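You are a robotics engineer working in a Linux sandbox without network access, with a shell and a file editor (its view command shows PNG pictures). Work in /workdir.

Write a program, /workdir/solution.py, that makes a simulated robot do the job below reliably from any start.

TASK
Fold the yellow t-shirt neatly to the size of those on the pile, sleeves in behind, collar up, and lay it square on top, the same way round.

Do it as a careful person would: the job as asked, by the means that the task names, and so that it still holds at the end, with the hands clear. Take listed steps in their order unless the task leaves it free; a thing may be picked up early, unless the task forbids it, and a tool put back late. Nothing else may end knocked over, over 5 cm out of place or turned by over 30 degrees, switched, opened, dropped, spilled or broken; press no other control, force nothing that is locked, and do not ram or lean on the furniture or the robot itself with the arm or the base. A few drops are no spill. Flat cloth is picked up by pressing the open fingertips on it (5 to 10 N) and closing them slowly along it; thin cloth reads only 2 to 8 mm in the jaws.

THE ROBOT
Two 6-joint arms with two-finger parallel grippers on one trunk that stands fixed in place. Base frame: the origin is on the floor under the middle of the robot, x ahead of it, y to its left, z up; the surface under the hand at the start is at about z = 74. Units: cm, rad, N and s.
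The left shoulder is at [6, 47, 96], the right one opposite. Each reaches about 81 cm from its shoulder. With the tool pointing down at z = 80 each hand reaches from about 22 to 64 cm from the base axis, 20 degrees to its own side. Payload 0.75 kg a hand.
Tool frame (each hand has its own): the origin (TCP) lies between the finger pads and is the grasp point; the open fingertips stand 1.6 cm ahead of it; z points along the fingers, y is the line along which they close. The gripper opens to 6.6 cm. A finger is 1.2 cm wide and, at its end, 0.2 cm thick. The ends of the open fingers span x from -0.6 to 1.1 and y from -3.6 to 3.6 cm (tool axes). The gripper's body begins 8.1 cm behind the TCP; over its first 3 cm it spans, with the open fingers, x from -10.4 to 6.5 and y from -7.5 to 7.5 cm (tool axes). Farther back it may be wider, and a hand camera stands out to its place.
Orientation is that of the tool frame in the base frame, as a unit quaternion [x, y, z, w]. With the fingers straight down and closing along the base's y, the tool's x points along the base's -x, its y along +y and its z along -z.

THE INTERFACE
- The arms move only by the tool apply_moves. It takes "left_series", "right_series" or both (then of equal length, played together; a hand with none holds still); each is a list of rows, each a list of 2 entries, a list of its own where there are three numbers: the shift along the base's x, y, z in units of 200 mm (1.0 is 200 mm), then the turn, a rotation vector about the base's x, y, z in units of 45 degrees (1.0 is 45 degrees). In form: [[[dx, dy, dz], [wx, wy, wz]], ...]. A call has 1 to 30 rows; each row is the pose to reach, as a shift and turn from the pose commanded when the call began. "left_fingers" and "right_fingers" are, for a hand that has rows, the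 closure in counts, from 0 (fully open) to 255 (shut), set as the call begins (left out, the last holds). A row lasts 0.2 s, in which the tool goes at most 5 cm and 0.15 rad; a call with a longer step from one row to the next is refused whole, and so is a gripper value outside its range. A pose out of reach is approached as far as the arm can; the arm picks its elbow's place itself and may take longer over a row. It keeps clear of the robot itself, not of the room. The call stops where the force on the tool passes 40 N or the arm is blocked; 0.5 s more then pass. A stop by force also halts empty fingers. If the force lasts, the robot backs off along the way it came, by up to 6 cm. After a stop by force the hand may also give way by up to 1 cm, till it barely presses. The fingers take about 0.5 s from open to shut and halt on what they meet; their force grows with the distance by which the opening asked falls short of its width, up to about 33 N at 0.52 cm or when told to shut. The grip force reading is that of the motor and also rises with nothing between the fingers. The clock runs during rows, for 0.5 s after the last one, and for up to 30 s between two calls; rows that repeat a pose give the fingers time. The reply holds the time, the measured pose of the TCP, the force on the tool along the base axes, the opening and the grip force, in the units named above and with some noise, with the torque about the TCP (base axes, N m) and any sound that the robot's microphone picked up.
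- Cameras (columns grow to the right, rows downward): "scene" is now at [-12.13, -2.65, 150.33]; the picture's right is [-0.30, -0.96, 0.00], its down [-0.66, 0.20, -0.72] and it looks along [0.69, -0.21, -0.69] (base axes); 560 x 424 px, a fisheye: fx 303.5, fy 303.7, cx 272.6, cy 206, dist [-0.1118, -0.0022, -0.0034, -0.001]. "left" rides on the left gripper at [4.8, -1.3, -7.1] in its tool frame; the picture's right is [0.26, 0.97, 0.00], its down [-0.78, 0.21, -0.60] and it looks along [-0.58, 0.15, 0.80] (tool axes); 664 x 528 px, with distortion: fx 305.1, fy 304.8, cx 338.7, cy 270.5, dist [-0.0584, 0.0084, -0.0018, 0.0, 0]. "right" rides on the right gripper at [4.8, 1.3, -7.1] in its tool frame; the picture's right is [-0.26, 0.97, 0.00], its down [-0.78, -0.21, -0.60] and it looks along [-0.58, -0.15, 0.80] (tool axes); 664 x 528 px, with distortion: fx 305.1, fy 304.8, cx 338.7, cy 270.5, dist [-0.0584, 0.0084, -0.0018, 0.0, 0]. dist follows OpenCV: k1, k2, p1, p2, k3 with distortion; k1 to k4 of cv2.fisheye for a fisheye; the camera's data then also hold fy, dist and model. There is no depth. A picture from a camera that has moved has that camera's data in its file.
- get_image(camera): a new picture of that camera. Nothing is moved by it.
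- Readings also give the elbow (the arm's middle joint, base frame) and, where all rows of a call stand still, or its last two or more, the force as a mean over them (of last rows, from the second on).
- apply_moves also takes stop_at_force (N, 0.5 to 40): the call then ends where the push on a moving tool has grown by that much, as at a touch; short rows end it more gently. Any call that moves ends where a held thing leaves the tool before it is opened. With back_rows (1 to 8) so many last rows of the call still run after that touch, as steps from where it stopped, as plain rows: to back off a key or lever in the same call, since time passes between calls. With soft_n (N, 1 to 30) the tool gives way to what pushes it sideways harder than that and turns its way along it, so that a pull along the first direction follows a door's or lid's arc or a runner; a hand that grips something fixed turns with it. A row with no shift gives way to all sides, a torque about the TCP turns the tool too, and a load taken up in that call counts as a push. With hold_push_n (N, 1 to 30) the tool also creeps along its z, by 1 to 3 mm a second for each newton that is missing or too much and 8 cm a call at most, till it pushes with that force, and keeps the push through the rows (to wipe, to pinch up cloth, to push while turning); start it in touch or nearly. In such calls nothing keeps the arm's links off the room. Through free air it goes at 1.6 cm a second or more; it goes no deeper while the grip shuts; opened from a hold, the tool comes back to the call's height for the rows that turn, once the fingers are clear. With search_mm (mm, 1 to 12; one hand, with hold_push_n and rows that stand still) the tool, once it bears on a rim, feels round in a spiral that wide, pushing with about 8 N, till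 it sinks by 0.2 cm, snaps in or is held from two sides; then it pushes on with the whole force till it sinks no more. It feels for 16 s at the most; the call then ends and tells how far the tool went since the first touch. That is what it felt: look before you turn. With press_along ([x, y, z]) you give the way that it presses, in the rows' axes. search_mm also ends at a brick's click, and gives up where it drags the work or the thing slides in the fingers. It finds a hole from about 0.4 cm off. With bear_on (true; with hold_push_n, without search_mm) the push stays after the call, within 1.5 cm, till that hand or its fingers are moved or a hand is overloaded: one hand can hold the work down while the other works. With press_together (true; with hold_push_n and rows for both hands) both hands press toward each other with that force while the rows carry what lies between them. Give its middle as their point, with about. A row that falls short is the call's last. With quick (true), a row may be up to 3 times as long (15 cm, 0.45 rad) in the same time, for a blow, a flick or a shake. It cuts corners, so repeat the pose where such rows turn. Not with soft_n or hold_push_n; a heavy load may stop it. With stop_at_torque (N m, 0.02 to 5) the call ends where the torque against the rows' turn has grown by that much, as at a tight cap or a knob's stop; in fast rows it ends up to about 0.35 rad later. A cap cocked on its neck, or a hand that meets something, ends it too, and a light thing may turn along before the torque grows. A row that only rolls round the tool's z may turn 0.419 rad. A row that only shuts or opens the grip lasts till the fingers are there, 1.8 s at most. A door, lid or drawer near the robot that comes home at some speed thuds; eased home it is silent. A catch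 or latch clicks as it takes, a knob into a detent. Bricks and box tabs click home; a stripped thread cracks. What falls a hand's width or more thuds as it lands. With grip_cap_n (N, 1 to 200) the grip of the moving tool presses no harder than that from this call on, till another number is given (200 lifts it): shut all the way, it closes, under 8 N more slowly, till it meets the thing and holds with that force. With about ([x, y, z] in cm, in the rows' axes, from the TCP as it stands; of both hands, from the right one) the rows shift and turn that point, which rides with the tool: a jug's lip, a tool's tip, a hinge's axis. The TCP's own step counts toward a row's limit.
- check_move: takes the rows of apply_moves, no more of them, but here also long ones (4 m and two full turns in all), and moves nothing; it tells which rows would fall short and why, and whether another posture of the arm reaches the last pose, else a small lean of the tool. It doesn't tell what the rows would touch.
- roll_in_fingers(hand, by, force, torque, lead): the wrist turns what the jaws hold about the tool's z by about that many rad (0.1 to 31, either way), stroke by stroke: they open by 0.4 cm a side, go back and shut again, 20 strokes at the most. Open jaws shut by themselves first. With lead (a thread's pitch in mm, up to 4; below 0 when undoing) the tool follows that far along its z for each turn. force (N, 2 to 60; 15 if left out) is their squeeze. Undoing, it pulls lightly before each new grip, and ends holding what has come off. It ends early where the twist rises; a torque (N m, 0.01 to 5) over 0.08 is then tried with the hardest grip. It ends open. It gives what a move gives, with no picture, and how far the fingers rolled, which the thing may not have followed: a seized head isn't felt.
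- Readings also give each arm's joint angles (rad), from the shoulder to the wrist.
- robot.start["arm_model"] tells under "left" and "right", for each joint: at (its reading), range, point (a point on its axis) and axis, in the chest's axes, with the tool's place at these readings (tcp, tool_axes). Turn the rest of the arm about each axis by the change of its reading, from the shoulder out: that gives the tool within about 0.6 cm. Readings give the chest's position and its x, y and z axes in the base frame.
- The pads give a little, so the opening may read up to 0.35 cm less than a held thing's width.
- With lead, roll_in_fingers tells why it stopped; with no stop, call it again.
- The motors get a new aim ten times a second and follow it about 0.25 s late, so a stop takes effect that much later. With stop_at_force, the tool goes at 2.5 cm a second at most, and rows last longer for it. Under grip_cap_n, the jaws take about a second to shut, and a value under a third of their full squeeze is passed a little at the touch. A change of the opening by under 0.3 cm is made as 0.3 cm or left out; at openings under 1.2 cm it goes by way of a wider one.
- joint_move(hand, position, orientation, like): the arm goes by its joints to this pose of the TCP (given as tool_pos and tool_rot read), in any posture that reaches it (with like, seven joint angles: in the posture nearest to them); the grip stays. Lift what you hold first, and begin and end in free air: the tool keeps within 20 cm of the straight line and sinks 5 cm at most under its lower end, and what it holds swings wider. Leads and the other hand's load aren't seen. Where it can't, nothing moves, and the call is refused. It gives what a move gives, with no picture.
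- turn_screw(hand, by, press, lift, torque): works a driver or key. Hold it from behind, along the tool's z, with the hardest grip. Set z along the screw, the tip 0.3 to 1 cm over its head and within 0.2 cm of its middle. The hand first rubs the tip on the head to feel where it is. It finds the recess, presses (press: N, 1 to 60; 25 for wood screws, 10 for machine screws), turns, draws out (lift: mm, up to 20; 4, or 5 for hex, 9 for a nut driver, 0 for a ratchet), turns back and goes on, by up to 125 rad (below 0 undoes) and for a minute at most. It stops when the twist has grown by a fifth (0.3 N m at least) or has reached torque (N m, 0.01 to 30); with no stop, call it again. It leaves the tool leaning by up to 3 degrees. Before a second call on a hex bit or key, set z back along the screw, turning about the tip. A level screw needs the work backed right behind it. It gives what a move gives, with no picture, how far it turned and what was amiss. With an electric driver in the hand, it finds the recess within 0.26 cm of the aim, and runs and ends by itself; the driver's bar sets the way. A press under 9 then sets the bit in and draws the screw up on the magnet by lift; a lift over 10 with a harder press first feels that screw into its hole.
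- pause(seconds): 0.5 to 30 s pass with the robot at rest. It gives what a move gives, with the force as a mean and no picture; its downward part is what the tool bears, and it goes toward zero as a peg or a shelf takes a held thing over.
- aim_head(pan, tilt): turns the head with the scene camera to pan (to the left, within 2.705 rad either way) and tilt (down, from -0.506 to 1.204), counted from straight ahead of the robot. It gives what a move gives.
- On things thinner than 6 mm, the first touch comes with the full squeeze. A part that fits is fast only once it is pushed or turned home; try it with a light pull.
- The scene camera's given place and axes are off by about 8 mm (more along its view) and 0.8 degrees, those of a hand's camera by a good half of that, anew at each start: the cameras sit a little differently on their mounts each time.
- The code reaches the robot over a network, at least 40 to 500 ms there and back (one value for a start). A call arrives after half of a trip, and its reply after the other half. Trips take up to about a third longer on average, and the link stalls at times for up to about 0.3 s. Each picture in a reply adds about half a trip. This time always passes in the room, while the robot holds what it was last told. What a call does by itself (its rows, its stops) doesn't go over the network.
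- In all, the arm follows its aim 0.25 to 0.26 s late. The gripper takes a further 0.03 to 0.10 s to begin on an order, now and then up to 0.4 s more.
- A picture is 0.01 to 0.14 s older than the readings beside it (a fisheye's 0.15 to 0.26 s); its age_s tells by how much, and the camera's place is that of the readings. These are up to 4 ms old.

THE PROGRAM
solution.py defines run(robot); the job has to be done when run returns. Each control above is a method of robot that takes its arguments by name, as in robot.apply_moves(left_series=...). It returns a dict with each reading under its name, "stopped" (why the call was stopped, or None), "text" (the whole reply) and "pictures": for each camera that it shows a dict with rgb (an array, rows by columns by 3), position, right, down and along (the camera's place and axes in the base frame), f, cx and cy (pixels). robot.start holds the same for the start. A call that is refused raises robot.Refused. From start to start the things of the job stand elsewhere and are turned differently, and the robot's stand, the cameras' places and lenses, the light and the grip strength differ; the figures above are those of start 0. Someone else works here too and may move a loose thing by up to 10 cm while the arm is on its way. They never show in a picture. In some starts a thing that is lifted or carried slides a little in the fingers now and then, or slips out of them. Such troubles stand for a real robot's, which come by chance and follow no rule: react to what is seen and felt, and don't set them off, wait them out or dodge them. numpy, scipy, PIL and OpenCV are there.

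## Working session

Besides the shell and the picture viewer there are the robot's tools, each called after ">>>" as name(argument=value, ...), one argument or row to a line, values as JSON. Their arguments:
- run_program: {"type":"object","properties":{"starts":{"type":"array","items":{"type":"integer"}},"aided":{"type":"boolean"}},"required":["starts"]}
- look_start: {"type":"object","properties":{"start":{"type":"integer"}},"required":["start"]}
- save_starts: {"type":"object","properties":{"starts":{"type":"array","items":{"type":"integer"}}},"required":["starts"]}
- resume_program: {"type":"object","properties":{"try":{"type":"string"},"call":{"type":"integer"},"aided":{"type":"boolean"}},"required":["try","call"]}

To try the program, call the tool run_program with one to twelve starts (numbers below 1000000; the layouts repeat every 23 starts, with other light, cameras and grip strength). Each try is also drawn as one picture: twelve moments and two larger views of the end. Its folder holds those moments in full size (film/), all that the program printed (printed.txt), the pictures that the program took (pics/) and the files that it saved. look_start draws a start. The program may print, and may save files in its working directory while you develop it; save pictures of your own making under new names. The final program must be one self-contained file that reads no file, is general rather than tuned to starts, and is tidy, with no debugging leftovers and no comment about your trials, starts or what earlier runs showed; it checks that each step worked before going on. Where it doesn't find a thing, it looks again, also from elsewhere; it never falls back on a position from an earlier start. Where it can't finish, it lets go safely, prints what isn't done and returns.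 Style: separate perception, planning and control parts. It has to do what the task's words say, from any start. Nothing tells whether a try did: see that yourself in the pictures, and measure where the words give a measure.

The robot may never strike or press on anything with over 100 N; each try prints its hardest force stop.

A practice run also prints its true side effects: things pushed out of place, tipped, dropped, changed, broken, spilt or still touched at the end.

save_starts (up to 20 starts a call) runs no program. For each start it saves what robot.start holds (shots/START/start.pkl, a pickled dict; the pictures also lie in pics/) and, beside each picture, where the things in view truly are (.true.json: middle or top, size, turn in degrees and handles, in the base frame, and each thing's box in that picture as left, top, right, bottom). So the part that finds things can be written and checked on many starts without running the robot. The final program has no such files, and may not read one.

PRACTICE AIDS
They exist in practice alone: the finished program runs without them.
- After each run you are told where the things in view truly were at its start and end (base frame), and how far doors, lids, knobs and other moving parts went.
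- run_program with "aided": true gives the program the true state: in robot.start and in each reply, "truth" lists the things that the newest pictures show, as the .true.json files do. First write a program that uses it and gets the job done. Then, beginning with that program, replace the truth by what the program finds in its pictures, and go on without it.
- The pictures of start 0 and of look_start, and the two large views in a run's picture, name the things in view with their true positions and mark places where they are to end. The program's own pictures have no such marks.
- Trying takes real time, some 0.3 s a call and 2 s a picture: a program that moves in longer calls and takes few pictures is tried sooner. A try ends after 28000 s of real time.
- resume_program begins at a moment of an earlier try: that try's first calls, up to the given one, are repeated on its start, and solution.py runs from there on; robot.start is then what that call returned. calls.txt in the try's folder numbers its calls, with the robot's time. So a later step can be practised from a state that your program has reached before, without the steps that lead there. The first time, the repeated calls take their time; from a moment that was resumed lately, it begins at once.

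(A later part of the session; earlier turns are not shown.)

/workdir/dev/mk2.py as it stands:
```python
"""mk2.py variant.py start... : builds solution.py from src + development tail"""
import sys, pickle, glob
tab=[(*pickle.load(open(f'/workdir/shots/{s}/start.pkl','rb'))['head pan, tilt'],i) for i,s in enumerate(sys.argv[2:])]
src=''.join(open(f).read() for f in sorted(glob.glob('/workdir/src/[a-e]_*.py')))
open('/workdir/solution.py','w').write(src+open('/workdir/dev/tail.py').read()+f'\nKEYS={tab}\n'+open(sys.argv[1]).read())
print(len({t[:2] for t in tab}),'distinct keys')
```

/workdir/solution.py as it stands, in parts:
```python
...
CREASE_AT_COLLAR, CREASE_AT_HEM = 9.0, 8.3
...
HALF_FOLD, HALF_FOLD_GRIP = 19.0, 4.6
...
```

```bash
cd /workdir/dev; cat w1.py; cat st.py; cat vt.py; cat mont.py; nproc
cat > w3.py <<'EOF'
USE_TRUTH = True
def variant(v):
    return dict(HEM_INSET=(2.4, 4.8)[v % 2], TAUT=(0.5, 1.3)[v // 2 % 2], HALF_FOLD_GRIP=(4.6, 5.4)[v // 4 % 2],
                CREASE_AT_COLLAR=(8.5, 8.0)[v // 3 % 2], CREASE_AT_HEM=8.0, HALF_FOLD_OPENING=(5, 6.2)[(v + v // 2) % 2])
EOF
python mk2.py w3.py 0 1 2 5 7 8 9 11 12 13 20 21
```

```text
USE_TRUTH = True
def variant(v):
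    c, h = ((9, 8.3), (9.5, 8.5), (8.5, 7.5), (9, 9))[v % 4]
    return dict(HALF_FOLD_GRIP=(3.8, 4.6, 5.6)[v // 4], CREASE_AT_COLLAR=c, CREASE_AT_HEM=h)
"""st.py run stage cols box scale : top views at the look that precedes a 'shirt' log line (stage index, -1 last)"""
from vt import *
import re,os
def stage_pics(d):
    out=[]
    for l in open(d+'/log.txt'):
        m=re.match(r'\[\d+ c(\d+)\] (\w+)',l)
        if m: out.append((int(m[1]),m[2],l))
    return out
def pic_at(d,c):
    fs=sorted(glob.glob(d+'/pics/*.png'),key=lambda f:int(os.path.basename(f).split('_')[0]))[3:]
    return fs[sum('get_image' in l for l in open(d+'/calls.txt').readlines()[:c])-1]
def after_lay(d,k):
    """the first look after the k-th carry (1-based)"""
    L=stage_pics(d); idx=[i for i,x in enumerate(L) if x[1]=='laid']
    if len(idx)<k: return None
    nxt=[x for x in L[idx[k-1]:] if x[1] in('shirt','pile','outline','Traceback')]
    return pic_at(d,nxt[0][0]) if nxt else None
def view_of(d,f,z=TABLE+0.4): return TopView(Camera(CAM.load(f),np.load(d+'/corr.npy')),z)
def dirs(run): return sorted(glob.glob(f'/workdir/runs/{run}_start*'),key=lambda d:int(d.split('start')[1]))
BOX={1:(16,72,-18,46),2:(16,66,-14,30),3:(16,66,-2,30),4:(18,52,-34,0)}
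if __name__=='__main__':
    ims=[]; run,cols,s=sys.argv[1],int(sys.argv[2]),float(sys.argv[3]); ks=list(map(int,sys.argv[4:]))
    for k in ks:
      for d in dirs(run):
        f=after_lay(d,k)
        if f: ims.append(draw(view_of(d,f,TABLE+(4.5 if k==4 else 0.4)),box=BOX[min(ks)],s=s,text=d.split('start')[1]))
    sheet(ims,cols)
import sys, json, glob, time, pickle
sys.path.insert(0,'/workdir/dev')
import cam as CAM
for _f in sorted(glob.glob('/workdir/src/[a-e]_*.py')): exec(compile(open(_f).read(),_f,'exec'))
np.set_printoptions(precision=2, suppress=True, linewidth=200)
def draw(view, curves=(), box=(14,72,-30,40), s=2, text=''):
    im=view.rgb[:,:,::-1].clip(0,255).astype(np.uint8).copy(); im[view.hidden]//=2
    im=cv2.resize(im,None,fx=s,fy=s,interpolation=cv2.INTER_CUBIC)
    for c,col in curves:
        for p in np.atleast_2d(c): cv2.circle(im,(int(round(((p[1]-GRID_Y[0])/CELL+0.5)*s-0.5)),int(round(((p[0]-GRID_X[0])/CELL+0.5)*s-0.5))),0 if len(np.atleast_2d(c))>8 else 3,col,-1)
    i0,i1,j0,j1=[int((a-b)/CELL*s) for a,b in zip(box,(GRID_X[0],GRID_X[0],GRID_Y[0],GRID_Y[0]))]
    im=im[i0:i1,j0:j1][::-1,::-1].copy(); cv2.putText(im,text,(4,16),0,0.5,(255,255,255),1); return im
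def sheet(ims,cols,out='/workdir/m.png'):
    ims=list(ims)
    while len(ims)%cols: ims.append(ims[0]*0)
    cv2.imwrite(out,np.vstack([np.hstack(ims[i:i+cols]) for i in range(0,len(ims),cols)]))
import sys, cv2, numpy as np, glob, os
def mont(files, out, cols=3, w=560):
    ims=[]
    for f in files:
        im=cv2.imread(f); h=int(w*0.795)
        s=min(w/im.shape[1],h/im.shape[0]); im=cv2.resize(im,None,fx=s,fy=s,interpolation=cv2.INTER_AREA)
        c=np.zeros((h,w,3),np.uint8); c[:im.shape[0],:im.shape[1]]=im
        cv2.putText(c,os.path.basename(f)[:-4],(5,18),0,0.6,(0,0,255),2); ims.append(c)
    while len(ims)%cols: ims.append(np.zeros_like(ims[0]))
    cv2.imwrite(out,np.vstack([np.hstack(ims[i:i+cols]) for i in range(0,len(ims),cols)]))
if __name__=='__main__':
    mont(sys.argv[3:], '/workdir/m.png', int(sys.argv[1]), int(sys.argv[2]))
2
12 distinct keys
```

>>> run_program(
  starts=[0,1,2,5,7,8,9,11,12,13,20,21],
  aided=true,
)

```text
start 0: the program ran to its end; ended at 191 s after 77 calls; force stops 0; side effects: none; picture: runs/021_start0/film.png
truly, at the start (base frame, cm): yellow t-shirt middle [50.6, -11.0, 74.2], its own corners (two of the hem, then the upper outer ends) [[30.1, -26.1, 74.2], [30.1, 4.1, 74.3], [60.7, 12.0, 74.3], [60.7, -34.0, 74.3]], the middle of its top edge [68.6, -11.0, 74.2], 100% lying open; folded yellow t-shirt middle [45.3, -44.9, 77.0], turned -90.0 degrees; folded yellow t-shirt middle [45.9, -45.5, 75.0], turned -93.0 degrees
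truly, at the end (base frame, cm): yellow t-shirt middle [42.8, -45.3, 79.4], its own corners (two of the hem, then the upper outer ends) [[48.7, -36.1, 76.8], [44.6, -57.4, 76.4], [48.3, -43.4, 79.8], [48.0, -45.8, 79.2]], the middle of its top edge [52.9, -45.9, 78.2], 32% lying open; folded yellow t-shirt middle [44.5, -45.3, 77.0], turned -92.0 degrees; folded yellow t-shirt middle [44.9, -45.0, 75.0], turned -92.0 degrees

start 1: the program ran to its end; ended at 159 s after 71 calls; force stops 7, the hardest at 54 N; side effects: hw tee is still touched; picture: runs/021_start1/film.png
truly, at the start (base frame, cm): yellow t-shirt middle [40.6, -6.0, 74.2], its own corners (two of the hem, then the upper outer ends) [[20.1, -21.1, 74.2], [20.1, 9.1, 74.3], [50.7, 17.0, 74.3], [50.7, -29.0, 74.3]], the middle of its top edge [58.6, -6.0, 74.2], 100% lying open; folded yellow t-shirt middle [33.6, -38.9, 77.0], turned -92.0 degrees; folded yellow t-shirt middle [34.1, -39.6, 75.0], turned -95.0 degrees
truly, at the end (base frame, cm): yellow t-shirt middle [47.2, -28.4, 91.5], its own corners (two of the hem, then the upper outer ends) [[47.9, -21.9, 79.1], [44.6, -39.1, 85.1], [47.0, -33.3, 86.5], [44.5, -28.8, 87.2]], the middle of its top edge [48.0, -27.9, 81.9], 13% lying open; folded yellow t-shirt middle [36.5, -42.1, 77.0], turned -91.0 degrees; folded yellow t-shirt middle [36.9, -42.7, 75.0], turned -94.0 degrees

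start 2: the program ran to its end; ended at 177 s after 84 calls; force stops 0; side effects: none; picture: runs/021_start2/film.png
truly, at the start (base frame, cm): yellow t-shirt middle [50.6, 9.0, 74.2], its own corners (two of the hem, then the upper outer ends) [[30.1, -6.1, 74.2], [30.1, 24.1, 74.3], [60.7, 32.0, 74.3], [60.7, -14.0, 74.3]], the middle of its top edge [68.6, 9.0, 74.2], 100% lying open; folded yellow t-shirt middle [44.1, -27.0, 77.0], turned -72.0 degrees; folded yellow t-shirt middle [44.8, -27.1, 75.0], turned -74.0 degrees
truly, at the end (base frame, cm): yellow t-shirt middle [41.2, -27.8, 79.3], its own corners (two of the hem, then the upper outer ends) [[44.6, -15.1, 78.7], [45.8, -26.5, 78.2], [51.6, -29.3, 80.2], [37.8, -24.4, 80.5]], the middle of its top edge [45.9, -24.9, 80.5], 32% lying open; folded yellow t-shirt middle [41.1, -26.1, 77.0], turned -63.0 degrees; folded yellow t-shirt middle [41.4, -26.1, 75.0], turned -64.0 degrees

start 5: the program ran to its end; ended at 234 s after 97 calls; force stops 0; side effects: none; picture: runs/021_start5/film.png
truly, at the start (base frame, cm): yellow t-shirt middle [45.6, 9.0, 74.2], its own corners (two of the hem, then the upper outer ends) [[25.1, -6.1, 74.2], [25.1, 24.1, 74.3], [55.7, 32.0, 74.3], [55.7, -14.0, 74.3]], the middle of its top edge [63.6, 9.0, 74.2], 100% lying open; folded yellow t-shirt middle [39.4, -26.5, 77.0], turned -60.0 degrees; folded yellow t-shirt middle [40.1, -26.8, 75.0], turned -63.0 degrees
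truly, at the end (base frame, cm): yellow t-shirt middle [36.8, -28.0, 79.4], its own corners (two of the hem, then the upper outer ends) [[37.7, -15.9, 77.7], [43.9, -33.1, 74.2], [43.5, -27.0, 80.0], [39.5, -26.1, 79.8]], the middle of its top edge [42.5, -20.7, 78.2], 30% lying open; folded yellow t-shirt middle [37.2, -26.7, 77.0], turned -50.0 degrees; folded yellow t-shirt middle [37.6, -27.2, 75.0], turned -51.0 degrees

start 7: the program ran to its end; ended at 216 s after 99 calls; force stops 0; side effects: none; picture: runs/021_start7/film.png
truly, at the start (base frame, cm): yellow t-shirt middle [40.6, -1.0, 74.2], its own corners (two of the hem, then the upper outer ends) [[20.1, -16.1, 74.2], [20.1, 14.1, 74.3], [50.7, 22.0, 74.3], [50.7, -24.0, 74.3]], the middle of its top edge [58.6, -1.0, 74.2], 100% lying open; folded yellow t-shirt middle [28.9, -31.0, 77.0], turned -90.0 degrees; folded yellow t-shirt middle [29.5, -31.7, 75.0], turned -93.0 degrees
truly, at the end (base frame, cm): yellow t-shirt middle [27.5, -31.2, 79.5], its own corners (two of the hem, then the upper outer ends) [[33.1, -20.8, 78.1], [30.8, -41.5, 77.4], [32.2, -28.1, 80.8], [32.0, -31.2, 79.2]], the middle of its top edge [36.3, -32.4, 78.5], 29% lying open; folded yellow t-shirt middle [29.2, -29.9, 77.0], turned -88.0 degrees; folded yellow t-shirt middle [29.8, -30.0, 75.0], turned -88.0 degrees

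start 8: the program ran to its end; ended at 242 s after 112 calls; force stops 0; side effects: none; picture: runs/021_start8/film.png
truly, at the start (base frame, cm): yellow t-shirt middle [50.5, 13.2, 74.2], its own corners (two of the hem, then the upper outer ends) [[30.0, -1.9, 74.2], [29.9, 28.2, 74.2], [60.5, 36.3, 74.3], [60.7, -9.8, 74.3]], the middle of its top edge [68.5, 13.3, 74.2], 100% lying open; folded yellow t-shirt middle [49.7, -25.7, 77.0], turned -83.0 degrees; folded yellow t-shirt middle [50.4, -26.0, 75.0], turned -86.0 degrees
truly, at the end (base frame, cm): yellow t-shirt middle [45.9, -25.6, 78.7], its own corners (two of the hem, then the upper outer ends) [[56.1, -16.4, 74.2], [55.9, -33.2, 74.2], [47.7, -23.9, 78.8], [44.6, -27.5, 78.5]], the middle of its top edge [53.6, -23.9, 79.9], 36% lying open; folded yellow t-shirt middle [47.7, -24.9, 77.0], turned -79.0 degrees; folded yellow t-shirt middle [47.8, -24.8, 75.0], turned -81.0 degrees

start 9: the program ran to its end; ended at 259 s after 110 calls; force stops 0; side effects: none; picture: runs/021_start9/film.png
truly, at the start (base frame, cm): yellow t-shirt middle [45.6, 4.0, 74.2], its own corners (two of the hem, then the upper outer ends) [[25.1, -11.1, 74.2], [25.1, 19.1, 74.3], [55.7, 27.0, 74.3], [55.7, -19.0, 74.3]], the middle of its top edge [63.6, 4.0, 74.2], 100% lying open; folded yellow t-shirt middle [39.4, -30.7, 77.0], turned -120.0 degrees; folded yellow t-shirt middle [39.0, -31.4, 75.0], turned -122.0 degrees
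truly, at the end (base frame, cm): yellow t-shirt middle [35.1, -27.0, 78.9], its own corners (two of the hem, then the upper outer ends) [[47.4, -21.5, 74.4], [38.2, -38.1, 74.2], [39.5, -25.7, 79.4], [37.6, -26.9, 78.5]], the middle of its top edge [42.3, -30.0, 79.4], 34% lying open; folded yellow t-shirt middle [36.3, -27.2, 77.0], turned -110.0 degrees

start 11: the program ran to its end; ended at 179 s after 88 calls; force stops 0; side effects: none; picture: runs/021_start11/film.png
truly, at the start (base frame, cm): yellow t-shirt middle [40.0, 14.1, 74.2], its own corners (two of the hem, then the upper outer ends) [[18.9, -0.1, 74.2], [20.1, 29.9, 74.3], [51.0, 36.7, 74.3], [49.2, -9.3, 74.3]], the middle of its top edge [58.0, 13.4, 74.2], 100% lying open; folded yellow t-shirt middle [31.2, -26.0, 77.0], turned -78.0 degrees; folded yellow t-shirt middle [31.9, -26.2, 75.0], turned -81.0 degrees
truly, at the end (base frame, cm): yellow t-shirt middle [30.4, -26.3, 79.4], its own corners (two of the hem, then the upper outer ends) [[36.2, -15.9, 77.1], [38.9, -32.2, 78.2], [34.4, -23.1, 80.0], [36.0, -23.0, 79.0]], the middle of its top edge [39.2, -24.0, 78.2], 31% lying open; folded yellow t-shirt middle [31.3, -26.4, 77.0], turned -75.0 degrees; folded yellow t-shirt middle [32.0, -25.4, 75.0], turned -79.0 degrees

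start 12: the program ran to its end; ended at 184 s after 91 calls; force stops 4, the hardest at 46 N; side effects: hw pile was pushed out of place; hw pile was pushed out of place; picture: runs/021_start12/film.png
truly, at the start (base frame, cm): yellow t-shirt middle [45.6, -11.0, 74.2], its own corners (two of the hem, then the upper outer ends) [[25.1, -26.1, 74.2], [25.1, 4.1, 74.3], [55.7, 12.0, 74.3], [55.7, -34.0, 74.3]], the middle of its top edge [63.6, -11.0, 74.2], 100% lying open; folded yellow t-shirt middle [35.1, -45.9, 77.0], turned -90.0 degrees; folded yellow t-shirt middle [35.7, -46.5, 75.0], turned -93.0 degrees
truly, at the end (base frame, cm): yellow t-shirt middle [37.2, -39.1, 79.4], its own corners (two of the hem, then the upper outer ends) [[37.7, -27.1, 76.8], [40.8, -44.3, 78.2], [48.1, -38.6, 78.2], [40.6, -38.4, 78.5]], the middle of its top edge [45.7, -37.2, 78.7], 32% lying open; folded yellow t-shirt middle [37.6, -37.7, 77.0], turned -79.0 degrees; folded yellow t-shirt middle [37.4, -30.4, 75.0], turned -81.0 degrees

start 13: the program ran to its end; ended at 142 s after 68 calls; force stops 0; side effects: hw pile was pushed out of place; hw pile was pushed out of place; picture: runs/021_start13/film.png
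truly, at the start (base frame, cm): yellow t-shirt middle [40.6, 9.0, 74.2], its own corners (two of the hem, then the upper outer ends) [[20.1, -6.1, 74.2], [20.1, 24.1, 74.3], [50.7, 32.0, 74.3], [50.7, -14.0, 74.3]], the middle of its top edge [58.6, 9.0, 74.2], 100% lying open; folded yellow t-shirt middle [39.4, -27.5, 77.0], turned -100.0 degrees; folded yellow t-shirt middle [39.7, -28.3, 75.0], turned -103.0 degrees
truly, at the end (base frame, cm): yellow t-shirt middle [43.1, 14.5, 75.0], its own corners (two of the hem, then the upper outer ends) [[31.2, 22.9, 75.6], [36.1, 5.3, 74.2], [53.7, 17.9, 74.3], [49.4, 11.0, 74.1]], the middle of its top edge [58.6, 19.0, 74.2], 43% lying open; folded yellow t-shirt middle [31.7, -27.5, 77.0], turned -155.0 degrees; folded yellow t-shirt middle [30.1, -19.9, 75.0], turned -106.0 degrees

start 20: the program ran to its end; ended at 165 s after 84 calls; force stops 1, the hardest at 40 N; side effects: hw pile was pushed out of place; picture: runs/021_start20/film.png
truly, at the start (base frame, cm): yellow t-shirt middle [45.6, -11.0, 74.2], its own corners (two of the hem, then the upper outer ends) [[25.1, -26.1, 74.2], [25.1, 4.1, 74.3], [55.7, 12.0, 74.3], [55.7, -34.0, 74.3]], the middle of its top edge [63.6, -11.0, 74.2], 100% lying open; folded yellow t-shirt middle [46.9, -47.7, 77.0], turned -92.0 degrees; folded yellow t-shirt middle [47.4, -48.4, 75.0], turned -94.0 degrees
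truly, at the end (base frame, cm): yellow t-shirt middle [43.2, 13.1, 74.9], its own corners (two of the hem, then the upper outer ends) [[28.7, 23.0, 74.4], [29.6, 1.1, 74.2], [53.2, 16.0, 74.5], [50.0, 11.1, 74.1]], the middle of its top edge [59.1, 16.3, 74.2], 44% lying open; folded yellow t-shirt middle [41.4, -19.3, 77.0], turned -84.0 degrees; folded yellow t-shirt middle [43.7, -23.1, 75.0], turned -91.0 degrees

start 21: the program ran to its end; ended at 83 s after 40 calls; force stops 0; side effects: hw tee is still touched; picture: runs/021_start21/film.png
truly, at the start (base frame, cm): yellow t-shirt middle [45.6, 4.0, 74.2], its own corners (two of the hem, then the upper outer ends) [[25.1, -11.1, 74.2], [25.1, 19.1, 74.3], [55.7, 27.0, 74.3], [55.7, -19.0, 74.3]], the middle of its top edge [63.6, 4.0, 74.2], 100% lying open; folded yellow t-shirt middle [35.4, -27.4, 77.0], turned -100.0 degrees; folded yellow t-shirt middle [35.7, -28.2, 75.0], turned -103.0 degrees
truly, at the end (base frame, cm): yellow t-shirt middle [44.2, 14.7, 75.2], its own corners (two of the hem, then the upper outer ends) [[31.7, 22.5, 74.2], [33.3, 5.1, 75.5], [56.5, 18.7, 74.1], [51.4, 11.1, 74.1]], the middle of its top edge [58.6, 15.5, 74.4], 38% lying open; folded yellow t-shirt middle [35.4, -27.4, 77.0], turned -100.0 degrees; folded yellow t-shirt middle [35.7, -28.2, 75.0], turned -103.0 degrees
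```

```bash
cd /workdir; for s in 0 1 13 20 21; do echo "== $s"; cut -c1-230 runs/021_start$s/log.txt | grep -v 'new cloth 0\|length' ; done
```

```text
== 0
[0 c0] variant 0 {'HEM_INSET': 2.4, 'TAUT': 0.5, 'HALF_FOLD_GRIP': 4.6, 'CREASE_AT_COLLAR': 8.5, 'CREASE_AT_HEM': 8.0, 'HALF_FOLD_OPENING': 5}
[14 c9] calibrated 8 [ 0.8  0.6 -0.3  0.4 -0.3  0.4] [ 1.5 -0.   0.5 -3.5 -1.9  0. ] [-2.2  0.1 -0.2  5.7  0.7 -0. ]
[18 c11] calibration error [-0.2  0.4 -0.1  0.4 -0.2  0.4 -0.3  0.5] raw [-1.4 -1.  -1.4 -1.2 -1.5 -1.1 -1.6 -1.2]
[21 c13] shirt (69.1,-10.6,-0) neck err [ 0.2 -0.4] top 74.8 open 1.0
[21 c13] pile (44.7,-44.1,-0) true [ 0.6 -0.8  0.1] true [ 1.2 -1.4 -2.9]
[30 c17] pinch True l [34.1  2.2 74. ] e[0. 0. 0.] y-90 l1 w0.35 | r [ 34.1 -23.5  74.1] e[0. 0. 0.] y90 l0 w0.42
[42 c19] laid l [62.9  8.3 75.8] e[-0.4 -0.1 -0.1] y-135 l27 w0.34 | r [ 44.4 -10.6  75.6] e[-0.3 -0.3 -0.4] y45 l1 w0.42
[50 c23] shirt (31.0,22.2,134) neck err [-0.5 -0.1] top 76.2 open 0.91
[60 c27] pinch True l [28.1 13.  74.2] e[0. 0. 0.] y-46 l8 w0.4 | r [48.5 -7.3 74.2] e[0. 0. 0.] y144 l8 w0.62
[75 c30] laid l [53.9 23.5 74.6] e[-0.6 -0.  -0.8] y-165 l3 w0.38 | r [26.  15.4 75.3] e[-0.2 -0.5 -0.1] y15 l19 w0.5
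[86 c35] shirt (58.9,17.8,11) neck err [-0.2 -0.4] top 77.3 open 0.73
[96 c39] pinch True l [56.   8.3 74.4] e[0. 0. 0.] y11 l26 w0.5 | r [28.2  3.5 74. ] e[0. 0. 0.] y11 l8 w0.46
[102 c40] laid l [55.6  9.1 74.8] e[-0.4  0.3 -0.2] y12 l25 w0.5 | r [28.1  3.3 74.5] e[-0.1 -0.4 -0.5] y12 l8 w0.46
[109 c44] pile (44.7,-44.1,-0) true [ 0.6 -0.8  0.2] true [ 1.2 -1.4 -2.8]
[109 c44] push way 90 len 27.3 drift 12 turn 8 aside -2.4 depth 9.5
[118 c47] pile (43.1,-32.5,9) true [ 0.3 -0.6 -0.3] true [ 0.9 -0.8 -3.3]
[118 c47] push way 90 len 17.0 drift 11 turn -1 aside -1.7 depth 9.5
[123 c49] pile (41.0,-22.6,9) true [ 0.3 -0.4 -0.1] true [ 0.9 -0.5 -3.1]
[123 c49] push way 90 len 7.2 drift 22 turn -1 aside -3.5 depth 9.5
[126 c51] pile (40.2,-18.7,8) true [ 0.2 -0.4 -0.5] true [ 0.8 -0.5 -2.5]
[136 c55] shirt (59.7,15.9,10) neck err [-0.5 -1.3] top 77.4 open 0.5
[136 c55] edges [8.5 8.5]
[136 c55] pile (40.2,-18.6,9) true [ 0.2 -0.4 -0.6] true [ 0.8 -0.5 -2.6]
[146 c59] pinch True l [40.3 16.9 74.8] e[0. 0. 0.] y-81 l35 w0.56 | r [41.8  8.7 74.1] e[0. 0. 0.] y-80 l36 w0.7
[157 c61] laid l [ 32.3 -14.5  78.9] e[ 0.4  0.6 -0.8] y-82 l34 w0.56 | r [ 33.2 -24.5  80.3] e[-0.1 -0.   0.6] y-81 l35 w0.45
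[164 c65] outline [-10.9 -11.8] [10.1 11.5]
[164 c65] packet neck [8.4 0.1] centre [-1.7  0.1] corners [  5.4  11.1 -10.2   7.8  -9.8  -8.3   9.   -7.5] top 81.5 pile moved [-0.1 -0.4  0.4]
[164 c65] push way -90 len 26.2 drift 4 turn -7 aside -0.1 depth 9.5
[173 c68] pile (42.2,-29.7,7) true [ 0.2 -0.2 -1.8] true [ 0.7  0.3 -2.8]
[173 c68] push way -90 len 15.0 drift 4 turn -5 aside 0.0 depth 8.7
[177 c70] pile (43.7,-38.7,5) true [ 0.3 -0.1 -2.9] true [ 0.8  0.2 -3.9]
[177 c70] push way -90 len 5.8 drift 3 turn -3 aside 0.6 depth 8.9
[181 c72] pile (44.2,-45.2,1) true [ 0.3 -0.1 -2.8] true [ 0.7  0.2 -2.8]
[186 c75] pile (44.3,-45.1,-2) true [ 0.2 -0.2  0.1] true [0.6 0.1 0.1]
[186 c75] END neck [ 8.4 -0.3] centre [-1.7 -0.1] corners [  6.4  10.  -10.1   7.8  -9.8  -8.4   9.   -7.7] top 81.5
== 1
[0 c0] variant 1 {'HEM_INSET': 4.8, 'TAUT': 0.5, 'HALF_FOLD_GRIP': 4.6, 'CREASE_AT_COLLAR': 8.5, 'CREASE_AT_HEM': 8.0, 'HALF_FOLD_OPENING': 6.2}
[13 c9] calibrated 8 [ 0.6  0.1  0.  -0.1 -0.5  0.1] [ 0.6  0.2 -0.2 -1.8  0.5 -0. ] [-0.6  0.2 -0.1  1.4  0.1 -0. ]
[17 c11] calibration error [-0.2  0.1 -0.3  0.1 -0.2  0.1 -0.2  0.2] raw [-1.8 -0.1 -2.2 -0.2 -1.9  0.1 -2.1  0.4]
[19 c13] shirt (59.0,-5.9,0) neck err [ 0.3 -0.1] top 74.8 open 1.0
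[19 c13] pile (33.4,-38.7,-2) true [ 0.3 -0.2 -0.3] true [ 0.8 -0.9 -3.3]
[23 c14] STOP right hand : row 14 (row 14: the arm would meet the robot's body; short by 0.6 cm and 0.0 rad) l [25.2  7.7 74.3] e[0. 0. 0.] y-90 l1 w5.01 | r [ 25.5 -19.1  74.8] e[0. 0. 0.] y91 l1 w4.98
[27 c17] pinch True l [25.5  7.1 74.3] e[0. 0. 0.] y-90 l1 w0.39 | r [ 25.6 -18.8  74.1] e[0. 0. 0.] y90 l0 w0.45
[38 c19] laid l [63.   8.4 75.3] e[-0.3  0.  -0.7] y-135 l27 w0.34 | r [ 44.3 -10.6  75.7] e[-0.4 -0.2 -0.2] y45 l1 w0.42
[46 c23] shirt (32.2,20.6,134) neck err [-0.5 -0.2] top 76.0 open 0.89
[54 c27] pinch True l [29.4 11.4 74.4] e[0. 0. 0.] y-46 l8 w0.42 | r [46.2 -5.4 74.3] e[0. 0. 0.] y129 l10 w0.64
[70 c30] laid l [53.9 23.4 74.6] e[-0.6 -0.1 -0.7] y-165 l3 w0.39 | r [30.9 16.6 75.2] e[-0.  -0.6 -0.2] y15 l27 w0.5
[79 c35] shirt (59.1,18.3,13) neck err [ 0.1 -0.3] top 77.9 open 0.68
[88 c39] pinch True l [56.7  8.8 74.6] e[0. 0. 0.] y13 l28 w0.39 | r [34.3  4.4 74.3] e[0. 0. 0.] y13 l8 w0.64
[93 c40] STOP left hand : row 21 (row 21: the arm would meet the other arm; short by 1.5 cm and 0.0 rad) l [55.9 10.4 75.5] e[0. 0. 0.] y13 l28 w0.39 | r [34.4  4.3 75. ] e[0. 0. 0.] y13 l8 w0.64
[93 c40] laid l [55.9 10.4 75.5] e[0. 0. 0.] y13 l28 w0.39 | r [34.4  4.3 75. ] e[0. 0. 0.] y13 l8 w0.64
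[100 c42] STOP left hand : row 1 (row 1: the arm would meet the other arm; short by 0.4 cm and 0.0 rad) l [56.   9.6 75. ] e[0. 0. 0.] y13 l27 w2.8 | r [34.9  3.3 75.7] e[0. 0. 0.] y13 l8 w2.83
[102 c43] STOP right hand : row 1 (row 1: the arm would meet the other arm; short by 4.0 cm and 0.017 rad) l [55.4  9.9 76.1] e[0. 0. 0.] y13 l26 w5.01 | r [35.   3.3 76. ] e[0. 0. 0.] y13 l8 w5.04
[102 c44] pile (33.4,-38.8,-2) true [ 0.2 -0.1  0.2] true [ 0.7 -0.8 -2.8]
[102 c44] push way 90 len 20.8 drift 0 turn 0 aside -0.0 depth 9.5
[104 c45] STOP right hand : row 2 (row 2: the arm would meet the other arm; short by 2.0 cm and 0.0 rad) l [55.4  9.9 76.2] e[ 0.  -0.   0.1] y13 l26 w5.01 | r [34.9  3.3 79.3] e[0. 0. 0.] y13 l8 w6.61
[115 c48] pile (34.2,-33.9,2) true [ 0.2 -0.1 -2.3] true [ 0.8 -1.2 -5.3]
[115 c48] push way 90 len 15.9 drift -0 turn -0 aside 0.1 depth 8.0
[117 c49] STOP stopped in row 3 (right hand): the force on the tool passed its limit at 40 N (the readings are from after the stop); the commanded pose is now the me l [55.5  9.7 76.8] e[ 0.2 -0.2  0.7] y13 l26 w5.01 | r [ 34.1 -3
[117 c50] pile (34.4,-34.0,2) true [ 0.3 -0.2 -1.6] true [ 0.8 -1.2 -4.6]
[117 c50] push way 90 len 16.1 drift 0 turn 0 aside -0.0 depth 7.3
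[120 c51] STOP stopped in row 6 (right hand): the force on the tool passed its limit at 45 N (the readings are from after the stop); the commanded pose is now the me l [55.5  9.7 76.8] e[ 0.2 -0.2  0.7] y13 l26 w5.01 | r [ 35.1 -3
[120 c52] pile (35.4,-37.4,0) true [ 0.3 -0.3 -1.4] true [ 0.8 -1.1 -3.4]
[120 c52] push way 90 len 19.4 drift 0 turn 0 aside -0.0 depth 5.8
[123 c53] STOP stopped in row 5 (right hand): the force on the tool passed its limit at 52 N (the readings are from after the stop); the commanded pose is now the me l [55.5  9.7 76.8] e[ 0.2 -0.2  0.7] y13 l26 w5.01 | r [ 35.8 -4
[123 c54] pile (36.0,-39.2,0) true [ 0.5 -0.4 -1.1] true [ 0.9 -1.2 -4.1]
[123 c54] push way 90 len 21.2 drift 0 turn 0 aside -0.0 depth 4.3
[126 c55] STOP stopped in row 5 (right hand): the force on the tool passed its limit at 47 N (the readings are from after the stop); the commanded pose is now the me l [55.5  9.7 76.8] e[ 0.2 -0.2  0.7] y13 l26 w5.01 | r [ 35.9 -4
[126 c56] pile (36.1,-39.9,1) true [ 0.5 -0.4 -0.7] true [ 0.9 -1.1 -3.7]
[126 c56] push way 90 len 21.9 drift 0 turn 0 aside -0.0 depth 2.9
[128 c57] STOP stopped in row 4 (right hand): the force on the tool passed its limit at 40 N (the readings are from after the stop); the commanded pose is now the me l [55.5  9.7 76.8] e[ 0.2 -0.2  0.7] y13 l26 w5.01 | r [ 35.8 -4
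[128 c58] pile (36.1,-40.3,1) true [ 0.5 -0.5 -1. ] true [ 0.8 -1.2 -4. ]
[128 c58] push way 90 len 22.3 drift 0 turn 0 aside -0.0 depth 2.2
[130 c59] STOP stopped in row 4 (right hand): the force on the tool passed its limit at 40 N (the readings are from after the stop); the commanded pose is now the me l [55.5  9.7 76.8] e[ 0.2 -0.2  0.7] y13 l26 w5.01 | r [ 35.8 -4
[130 c60] pile (36.0,-40.7,1) true [ 0.5 -0.5 -0.8] true [ 0.9 -1.1 -3.8]
[130 c60] push way 90 len 22.8 drift 0 turn 0 aside -0.0 depth 1.5
[133 c61] STOP stopped in row 4 (right hand): the force on the tool passed its limit at 54 N (the readings are from after the stop); the commanded pose is now the me l [55.5  9.7 76.9] e[ 0.2 -0.2  0.7] y13 l26 w5.01 | r [ 36.2 -4
[133 c62] pile (36.4,-40.5,-0) true [ 0.5 -0.5 -0.8] true [ 0.8 -1.2 -3.8]
[142 c66] shirt (60.2,16.5,9) neck err [-0.   0.2] top 78.0 open 0.45
[142 c66] edges [8.4 8.5]
[142 c66] pile (36.2,-41.7,0) true [ 0.3 -0.4 -1.3] true [ 0.7 -1.  -4.3]
[151 c70] pinch True l [41.2 17.9 74.9] e[0. 0. 0.] y-80 l35 w0.62 | r [42.3  9.4 74.4] e[0. 0. 0.] y-81 l40 w0.45
[158 c71] STOP left hand : row 29 (row 29: the arm is stretched; short by 0.3 cm and 0.052 rad) l [ 46.7 -22.   98. ] e[0. 0. 0.] y-91 l81 w0.45 | r [ 47.  -31.2  99.5] e[0. 0. 0.] y-90 l35 w0.45
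[158 c71]  - 90), plan, HALF_FOLD_OPENING)
    ~~~~~~~~~^^^^^^^^^^^^^^^^^^^^^^^^^^^^^^^^^^^^^^^^^^^^^^^^^^^^^^^
  File "solution.py", line 760, in fold
    self.hands.carry(way)
    ~~~~~~~~~~~~~~~~^^^^^
  File "solution.py", line 875, in g
    r = f(*a, **k); after(r, *a, **k); return r
  File "solution.py", line 699, in carry
    raise Trouble(f'the shirt was not carried all the way ({stopped or "a hand is empty"})')
<run_path>.Trouble: the shirt was not carried all the way (left hand out of reach, approached as far as the arm can: row 29 (row 29: the arm is stretched; short by 0.3 cm and 0.052 rad))

== 13
[0 c0] variant 9 {'HEM_INSET': 4.8, 'TAUT': 0.5, 'HALF_FOLD_GRIP': 4.6, 'CREASE_AT_COLLAR': 8.0, 'CREASE_AT_HEM': 8.0, 'HALF_FOLD_OPENING': 6.2}
[12 c9] calibrated 8 [-0.6 -0.4  0.2 -0.5  0.2 -0.1] [-2.2 -0.2  0.2  5.2 -0.1 -0. ] [-0.1  0.   0.   0.3  0.2 -0. ]
[15 c11] calibration error [ 0.2 -0.2  0.2 -0.2  0.1 -0.1  0.1 -0.1] raw [1.  0.9 1.1 0.9 0.9 1.  0.7 1.2]
[16 c13] shirt (59.5,8.8,0) neck err [-0.2  0.2] top 74.8 open 1.0
[16 c13] pile (39.2,-27.4,-10) true [ 0.2 -0.   0.2] true [ 0.6 -0.8 -2.8]
[20 c14] STOP left hand : row 15 (row 15: the arm would meet the robot's body; short by 0.8 cm and 0.0 rad) l [25.5 22.1 75.3] e[0. 0. 0.] y-90 l1 w4.99 | r [25.5 -4.6 74.4] e[0. 0. 0.] y90 l1 w4.96
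[24 c17] pinch True l [26.1 21.8 74.1] e[0. 0. 0.] y-90 l1 w0.33 | r [25.8 -4.1 74.4] e[0. 0. 0.] y90 l1 w0.43
[34 c19] laid l [62.8  8.5 75.2] e[-0.5  0.1 -0.8] y-135 l27 w0.32 | r [ 44.2 -10.5  75.7] e[-0.5 -0.2 -0.2] y45 l1 w0.42
[40 c23] shirt (32.5,20.4,135) neck err [-0.1 -0.2] top 76.1 open 0.88
[48 c27] pinch True l [30.2 11.5 74.2] e[0. 0. 0.] y-45 l8 w0.43 | r [46.9 -5.2 74.7] e[0. 0. 0.] y120 l12 w0.73
[63 c30] laid l [54.  23.5 74.7] e[-0.5 -0.  -0.7] y-165 l2 w0.4 | r [31.2 17.  75.2] e[ 0.2 -0.2 -0.1] y15 l27 w0.69
[72 c35] shirt (59.8,19.9,16) neck err [-0.6  0.3] top 77.7 open 0.66
[80 c39] pinch True l [57.4 10.7 74.5] e[0. 0. 0.] y16 l26 w0.42 | r [35.1  4.6 74.6] e[0. 0. 0.] y16 l8 w0.7
[85 c40] STOP left hand : row 21 (row 21: the arm would meet the other arm; short by 1.3 cm and 0.0 rad) l [56.7 12.5 75.4] e[0. 0. 0.] y16 l25 w0.4 | r [34.8  4.6 75.1] e[0. 0. 0.] y16 l7 w0.7
[85 c40] laid l [56.7 12.5 75.4] e[0. 0. 0.] y16 l25 w0.4 | r [34.8  4.6 75.1] e[0. 0. 0.] y16 l7 w0.7
[86 c42] STOP left hand : row 1 (row 1: the arm would meet the other arm; short by 1.1 cm and 0.017 rad) l [56.6 12.2 75.3] e[0. 0. 0.] y16 l25 w2.81 | r [35.1  3.8 75.1] e[0. 0. 0.] y16 l7 w2.81
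[87 c43] STOP right hand : row 1 (row 1: the arm would meet the other arm; short by 3.7 cm and 0.017 rad) l [56.3 12.4 76.7] e[0. 0. 0.] y16 l24 w5.01 | r [35.2  3.7 75.4] e[0. 0. 0.] y16 l7 w5.01
[87 c44] pile (39.2,-27.6,-11) true [0.2 0.1 1.5] true [ 0.7 -0.6 -1.5]
[87 c44] push way 90 len 11.2 drift 16 turn 10 aside -4.2 depth 9.5
[89 c45] STOP right hand : row 1 (row 1: the arm would meet the other arm; short by 1.8 cm and 0.017 rad) l [56.3 12.4 76.9] e[ 0.  -0.   0.2] y16 l24 w5.01 | r [35.4  3.9 77.7] e[0. 0. 0.] y16 l7 w6.6
[90 c46] STOP right hand : row 1 (row 1: the arm would meet the other arm; short by 1.5 cm and 0.035 rad) l [56.3 12.3 77. ] e[ 0.  -0.1  0.3] y16 l24 w5.01 | r [35.5  3.9 78.2] e[0. 0. 0.] y16 l8 w6.6
[90 c47] pile (39.2,-27.6,-12) true [0.2 0.1 1.5] true [ 0.7 -0.6 -1.5]
[90 c47] push way 90 len 11.2 drift 16 turn 10 aside -4.2 depth 8.8
[98 c50] pile (39.2,-31.3,-37) true [  2.2  -7.7 -21.1] true [ 0.5  0.6 -3.1]
[98 c50] push way -90 len 6.1 drift -7 turn 6 aside -0.8 depth 9.5
[110 c55] pile (35.4,-40.7,22) true [ -1.5  -1.2 -79. ] true [  4.8   4.7 -60. ]
[110 c55] push way 90 len 22.7 drift -9 turn -18 aside 2.8 depth 7.3
[125 c60] pile (33.7,-21.1,-27) true [  4.2  -6.1 -48.2] true [ 0.4  0.2 -1.2]
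[125 c60] push way 180 len 3.4 drift 18 turn 8 aside -7.1 depth 9.8
[132 c64] pile (29.1,-19.7,-13) true [  4.3  -7.  -51.8] true [ 1.   0.  -2.8]
[142 c68] D_OPENING)
    ~~~~~~~~~^^^^^^^^^^^^^^^^^^^^^^^^^^^^^^^^^^^^^^^^^^^^^^^^^^^^^^^
  File "solution.py", line 756, in fold
    grips, way, end = plan(camera, view)
                      ~~~~^^^^^^^^^^^^^^
  File "solution.py", line 788, in plan
    strip = find_shirt(view, heading + np.arange(-30, 31, 6), STRIP_HALF_WIDTH, STRIP_HALF_WIDTH, FACE_UP_LENGTH)
  File "solution.py", line 875, in g
    r = f(*a, **k); after(r, *a, **k); return r
  File "solution.py", line 265, in find_shirt
    raise Trouble('the shirt does not lie as it should')
<run_path>.Trouble: the shirt does not lie as it should

== 20
[0 c0] variant 10 {'HEM_INSET': 2.4, 'TAUT': 1.3, 'HALF_FOLD_GRIP': 4.6, 'CREASE_AT_COLLAR': 8.0, 'CREASE_AT_HEM': 8.0, 'HALF_FOLD_OPENING': 6.2}
[11 c9] calibrated 8 [ 0.3 -0.4  0.3 -0.4 -0.8  0.2] [-0.4 -0.1 -0.1  0.3  0.6 -0. ] [-1.5  1.  -0.6  2.7  0.2 -0. ]
[14 c11] calibration error [0.1 0.2 0.4 0.4 0.3 0.2 0.6 0.2] raw [-1.7  0.8 -2.   0.8 -1.9  1.2 -2.1  1.6]
[16 c13] shirt (64.8,-10.7,0) neck err [-0.5 -0.3] top 74.8 open 1.0
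[16 c13] pile (47.3,-47.3,-1) true [-0.4 -0.4 -1.4] true [ 0.1 -1.1 -3.4]
[23 c17] pinch True l [29.6  2.2 74.4] e[0. 0. 0.] y-90 l0 w0.42 | r [ 29.9 -23.7  73.7] e[0. 0. 0.] y90 l1 w0.4
[34 c19] laid l [62.8  8.4 75.9] e[-0.5  0.1 -0. ] y-135 l27 w0.42 | r [ 44.2 -10.7  75.7] e[-0.4 -0.4 -0.2] y45 l1 w0.38
[41 c23] shirt (33.2,23.1,130) neck err [-0.2  0. ] top 75.9 open 0.93
[48 c27] pinch True l [30.1 14.3 74.5] e[0. 0. 0.] y-49 l9 w0.4 | r [48.1 -6.5 73.7] e[0. 0. 0.] y121 l12 w0.7
[62 c30] laid l [53.9 23.2 74.7] e[-0.6 -0.3 -0.6] y-165 l3 w0.4 | r [26.9 15.2 75.1] e[ 0.4 -0.8 -0.2] y15 l20 w0.53
[72 c35] shirt (59.0,18.3,10) neck err [-0.7 -0.2] top 77.8 open 0.69
[79 c39] pinch True l [55.7  9.7 74.8] e[0. 0. 0.] y10 l22 w0.42 | r [28.8  5.  73.5] e[0. 0. 0.] y10 l9 w0.61
[85 c40] laid l [55.4  9.9 75. ] e[-0.4 -0.   0.1] y10 l22 w0.35 | r [28.5  4.5 74.6] e[-0.2 -0.6 -0.4] y10 l8 w0.5
[91 c44] pile (47.2,-47.3,-1) true [-0.3 -0.4 -1. ] true [ 0.2 -1.1 -3. ]
[91 c44] push way 90 len 31.1 drift 15 turn 9 aside -2.9 depth 9.5
[98 c47] pile (45.9,-36.4,1) true [-0.5 -0.2 -1. ] true [ 0.3 -1.1 -5. ]
[98 c47] push way 90 len 21.6 drift 19 turn 7 aside -3.7 depth 8.8
[103 c49] pile (45.0,-25.0,6) true [-0.4  0.2 -0.6] true [ 0.5 -2.  -8.6]
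[103 c49] push way -90 len 7.4 drift -10 turn 3 aside 0.9 depth 9.5
[114 c54] pile (44.7,-27.7,4) true [-0.6 -0.5  1.1] true [ 0.5 -1.1 -6.9]
[114 c54] push way -90 len 9.4 drift -14 turn -3 aside 2.8 depth 8.0
[117 c56] pile (44.2,-33.3,8) true [-0.6 -0.4  0.4] true [ 0.9 -0.2 -7.6]
[117 c56] push way 90 len 18.2 drift 15 turn 1 aside -2.4 depth 8.7
[129 c61] pile (41.6,-22.8,10) true [-0.5  0.4 -0.3] true [  1.1  -1.9 -10.3]
[129 c61] push way 90 len 7.7 drift 25 turn -2 aside -3.7 depth 8.9
[131 c62] STOP stopped in row 4 (right hand): the force on the tool passed its limit at 40 N (the readings are from after the stop); the commanded pose is now the me l [ 38.4  39.6 103.9] e[ 0.4 -0.4  1.9] y-79 l3 w4.96 | r [ 44.2
[131 c63] pile (41.8,-22.3,12) true [-0.6 -0.  -1.6] true [  0.9  -2.5 -11.6]
[131 c63] push way 90 len 7.4 drift 25 turn -3 aside -3.4 depth 9.3
[133 c65] pile (42.5,-18.9,10) true [-0.6  0.3 -2.9] true [ 1.  -3.9 -9.9]
[141 c69] shirt (61.4,16.8,10) neck err [-2.4 -1.5] top 77.8 open 0.44
[141 c69] edges [6.9 8.1]
[141 c69] pile (42.0,-19.2,9) true [-0.6 -0.  -2.9] true [ 1.1 -4.1 -9.9]
[160 c81] pinch False l [42.4 17.2 75.1] e[ 0.1 -0.1 -0. ] y-80 l36 w0.62 | r [43.7  8.4 73.8] e[0. 0. 0.] y-85 l39 w0.0
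[165 c84] D_OPENING)
    ~~~~~~~~~^^^^^^^^^^^^^^^^^^^^^^^^^^^^^^^^^^^^^^^^^^^^^^^^^^^^^^^
  File "solution.py", line 756, in fold
    grips, way, end = plan(camera, view)
                      ~~~~^^^^^^^^^^^^^^
  File "solution.py", line 788, in plan
    strip = find_shirt(view, heading + np.arange(-30, 31, 6), STRIP_HALF_WIDTH, STRIP_HALF_WIDTH, FACE_UP_LENGTH)
  File "solution.py", line 875, in g
    r = f(*a, **k); after(r, *a, **k); return r
  File "solution.py", line 265, in find_shirt
    raise Trouble('the shirt does not lie as it should')
<run_path>.Trouble: the shirt does not lie as it should

== 21
[0 c0] variant 11 {'HEM_INSET': 4.8, 'TAUT': 1.3, 'HALF_FOLD_GRIP': 4.6, 'CREASE_AT_COLLAR': 8.0, 'CREASE_AT_HEM': 8.0, 'HALF_FOLD_OPENING': 5}
[11 c9] calibrated 8 [ 0.2  0.1 -0.4  0.5 -0.1 -0.2] [-0.9 -0.   0.4  2.3 -0.8  0. ] [-0.5  0.2 -0.6  1.7  1.6 -0. ]
[14 c11] calibration error [ 0.   0.1 -0.1  0.1  0.   0.3 -0.   0.6] raw [-0.3 -0.5 -0.4 -0.4 -0.1 -0.4  0.2 -0.3]
[15 c13] shirt (64.3,4.2,0) neck err [ 0.  -0.2] top 74.8 open 1.0
[15 c13] pile (35.4,-26.9,-9) true [ 0.1 -0.4 -0.7] true [ 0.5 -1.2 -3.7]
[22 c17] pinch True l [29.2 17.1 74. ] e[0. 0. 0.] y-90 l0 w0.41 | r [29.3 -8.9 74.2] e[0. 0. 0.] y90 l0 w0.41
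[33 c19] laid l [63.   8.5 75.5] e[-0.3  0.2 -0.4] y-135 l28 w0.39 | r [ 44.2 -10.5  76. ] e[-0.5 -0.2  0.1] y45 l1 w0.37
[40 c23] shirt (31.6,21.3,136) neck err [-0.   1.3] top 76.6 open 0.87
[47 c27] pinch True l [29.6 12.3 74.1] e[0. 0. 0.] y-44 l8 w0.41 | r [47.4 -4.8 74.4] e[0. 0. 0.] y157 l14 w0.53
[61 c30] laid l [53.9 23.6 74.7] e[-0.6  0.1 -0.6] y-165 l3 w0.39 | r [29.3 16.6 75.6] e[-0.1 -0.2  0.2] y15 l25 w0.46
[71 c35] shirt (58.6,19.3,12) neck err [-0.3 -0.1] top 78.1 open 0.65
[78 c39] pinch True l [55.7 10.4 74.2] e[0. 0. 0.] y12 l20 w0.39 | r [32.   5.4 74.4] e[0. 0. 0.] y12 l8 w0.18
[83 c40] d_second_side(self.fold_first_side(self.turn_over()))
  File "solution.py", line 784, in fold_second_side
    return self.fold((heading, heading), plan).heading + 90
           ~~~~~~~~~^^^^^^^^^^^^^^^^^^^^^^^^^^
  File "solution.py", line 760, in fold
    self.hands.carry(way)
    ~~~~~~~~~~~~~~~~^^^^^
  File "solution.py", line 875, in g
    r = f(*a, **k); after(r, *a, **k); return r
  File "solution.py", line 699, in carry
    raise Trouble(f'the shirt was not carried all the way ({stopped or "a hand is empty"})')
<run_path>.Trouble: the shirt was not carried all the way (a hand is empty)
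```

```bash
cd /workdir/dev; python st.py 021 6 1.6 2 3
```

```text
(no output)
```

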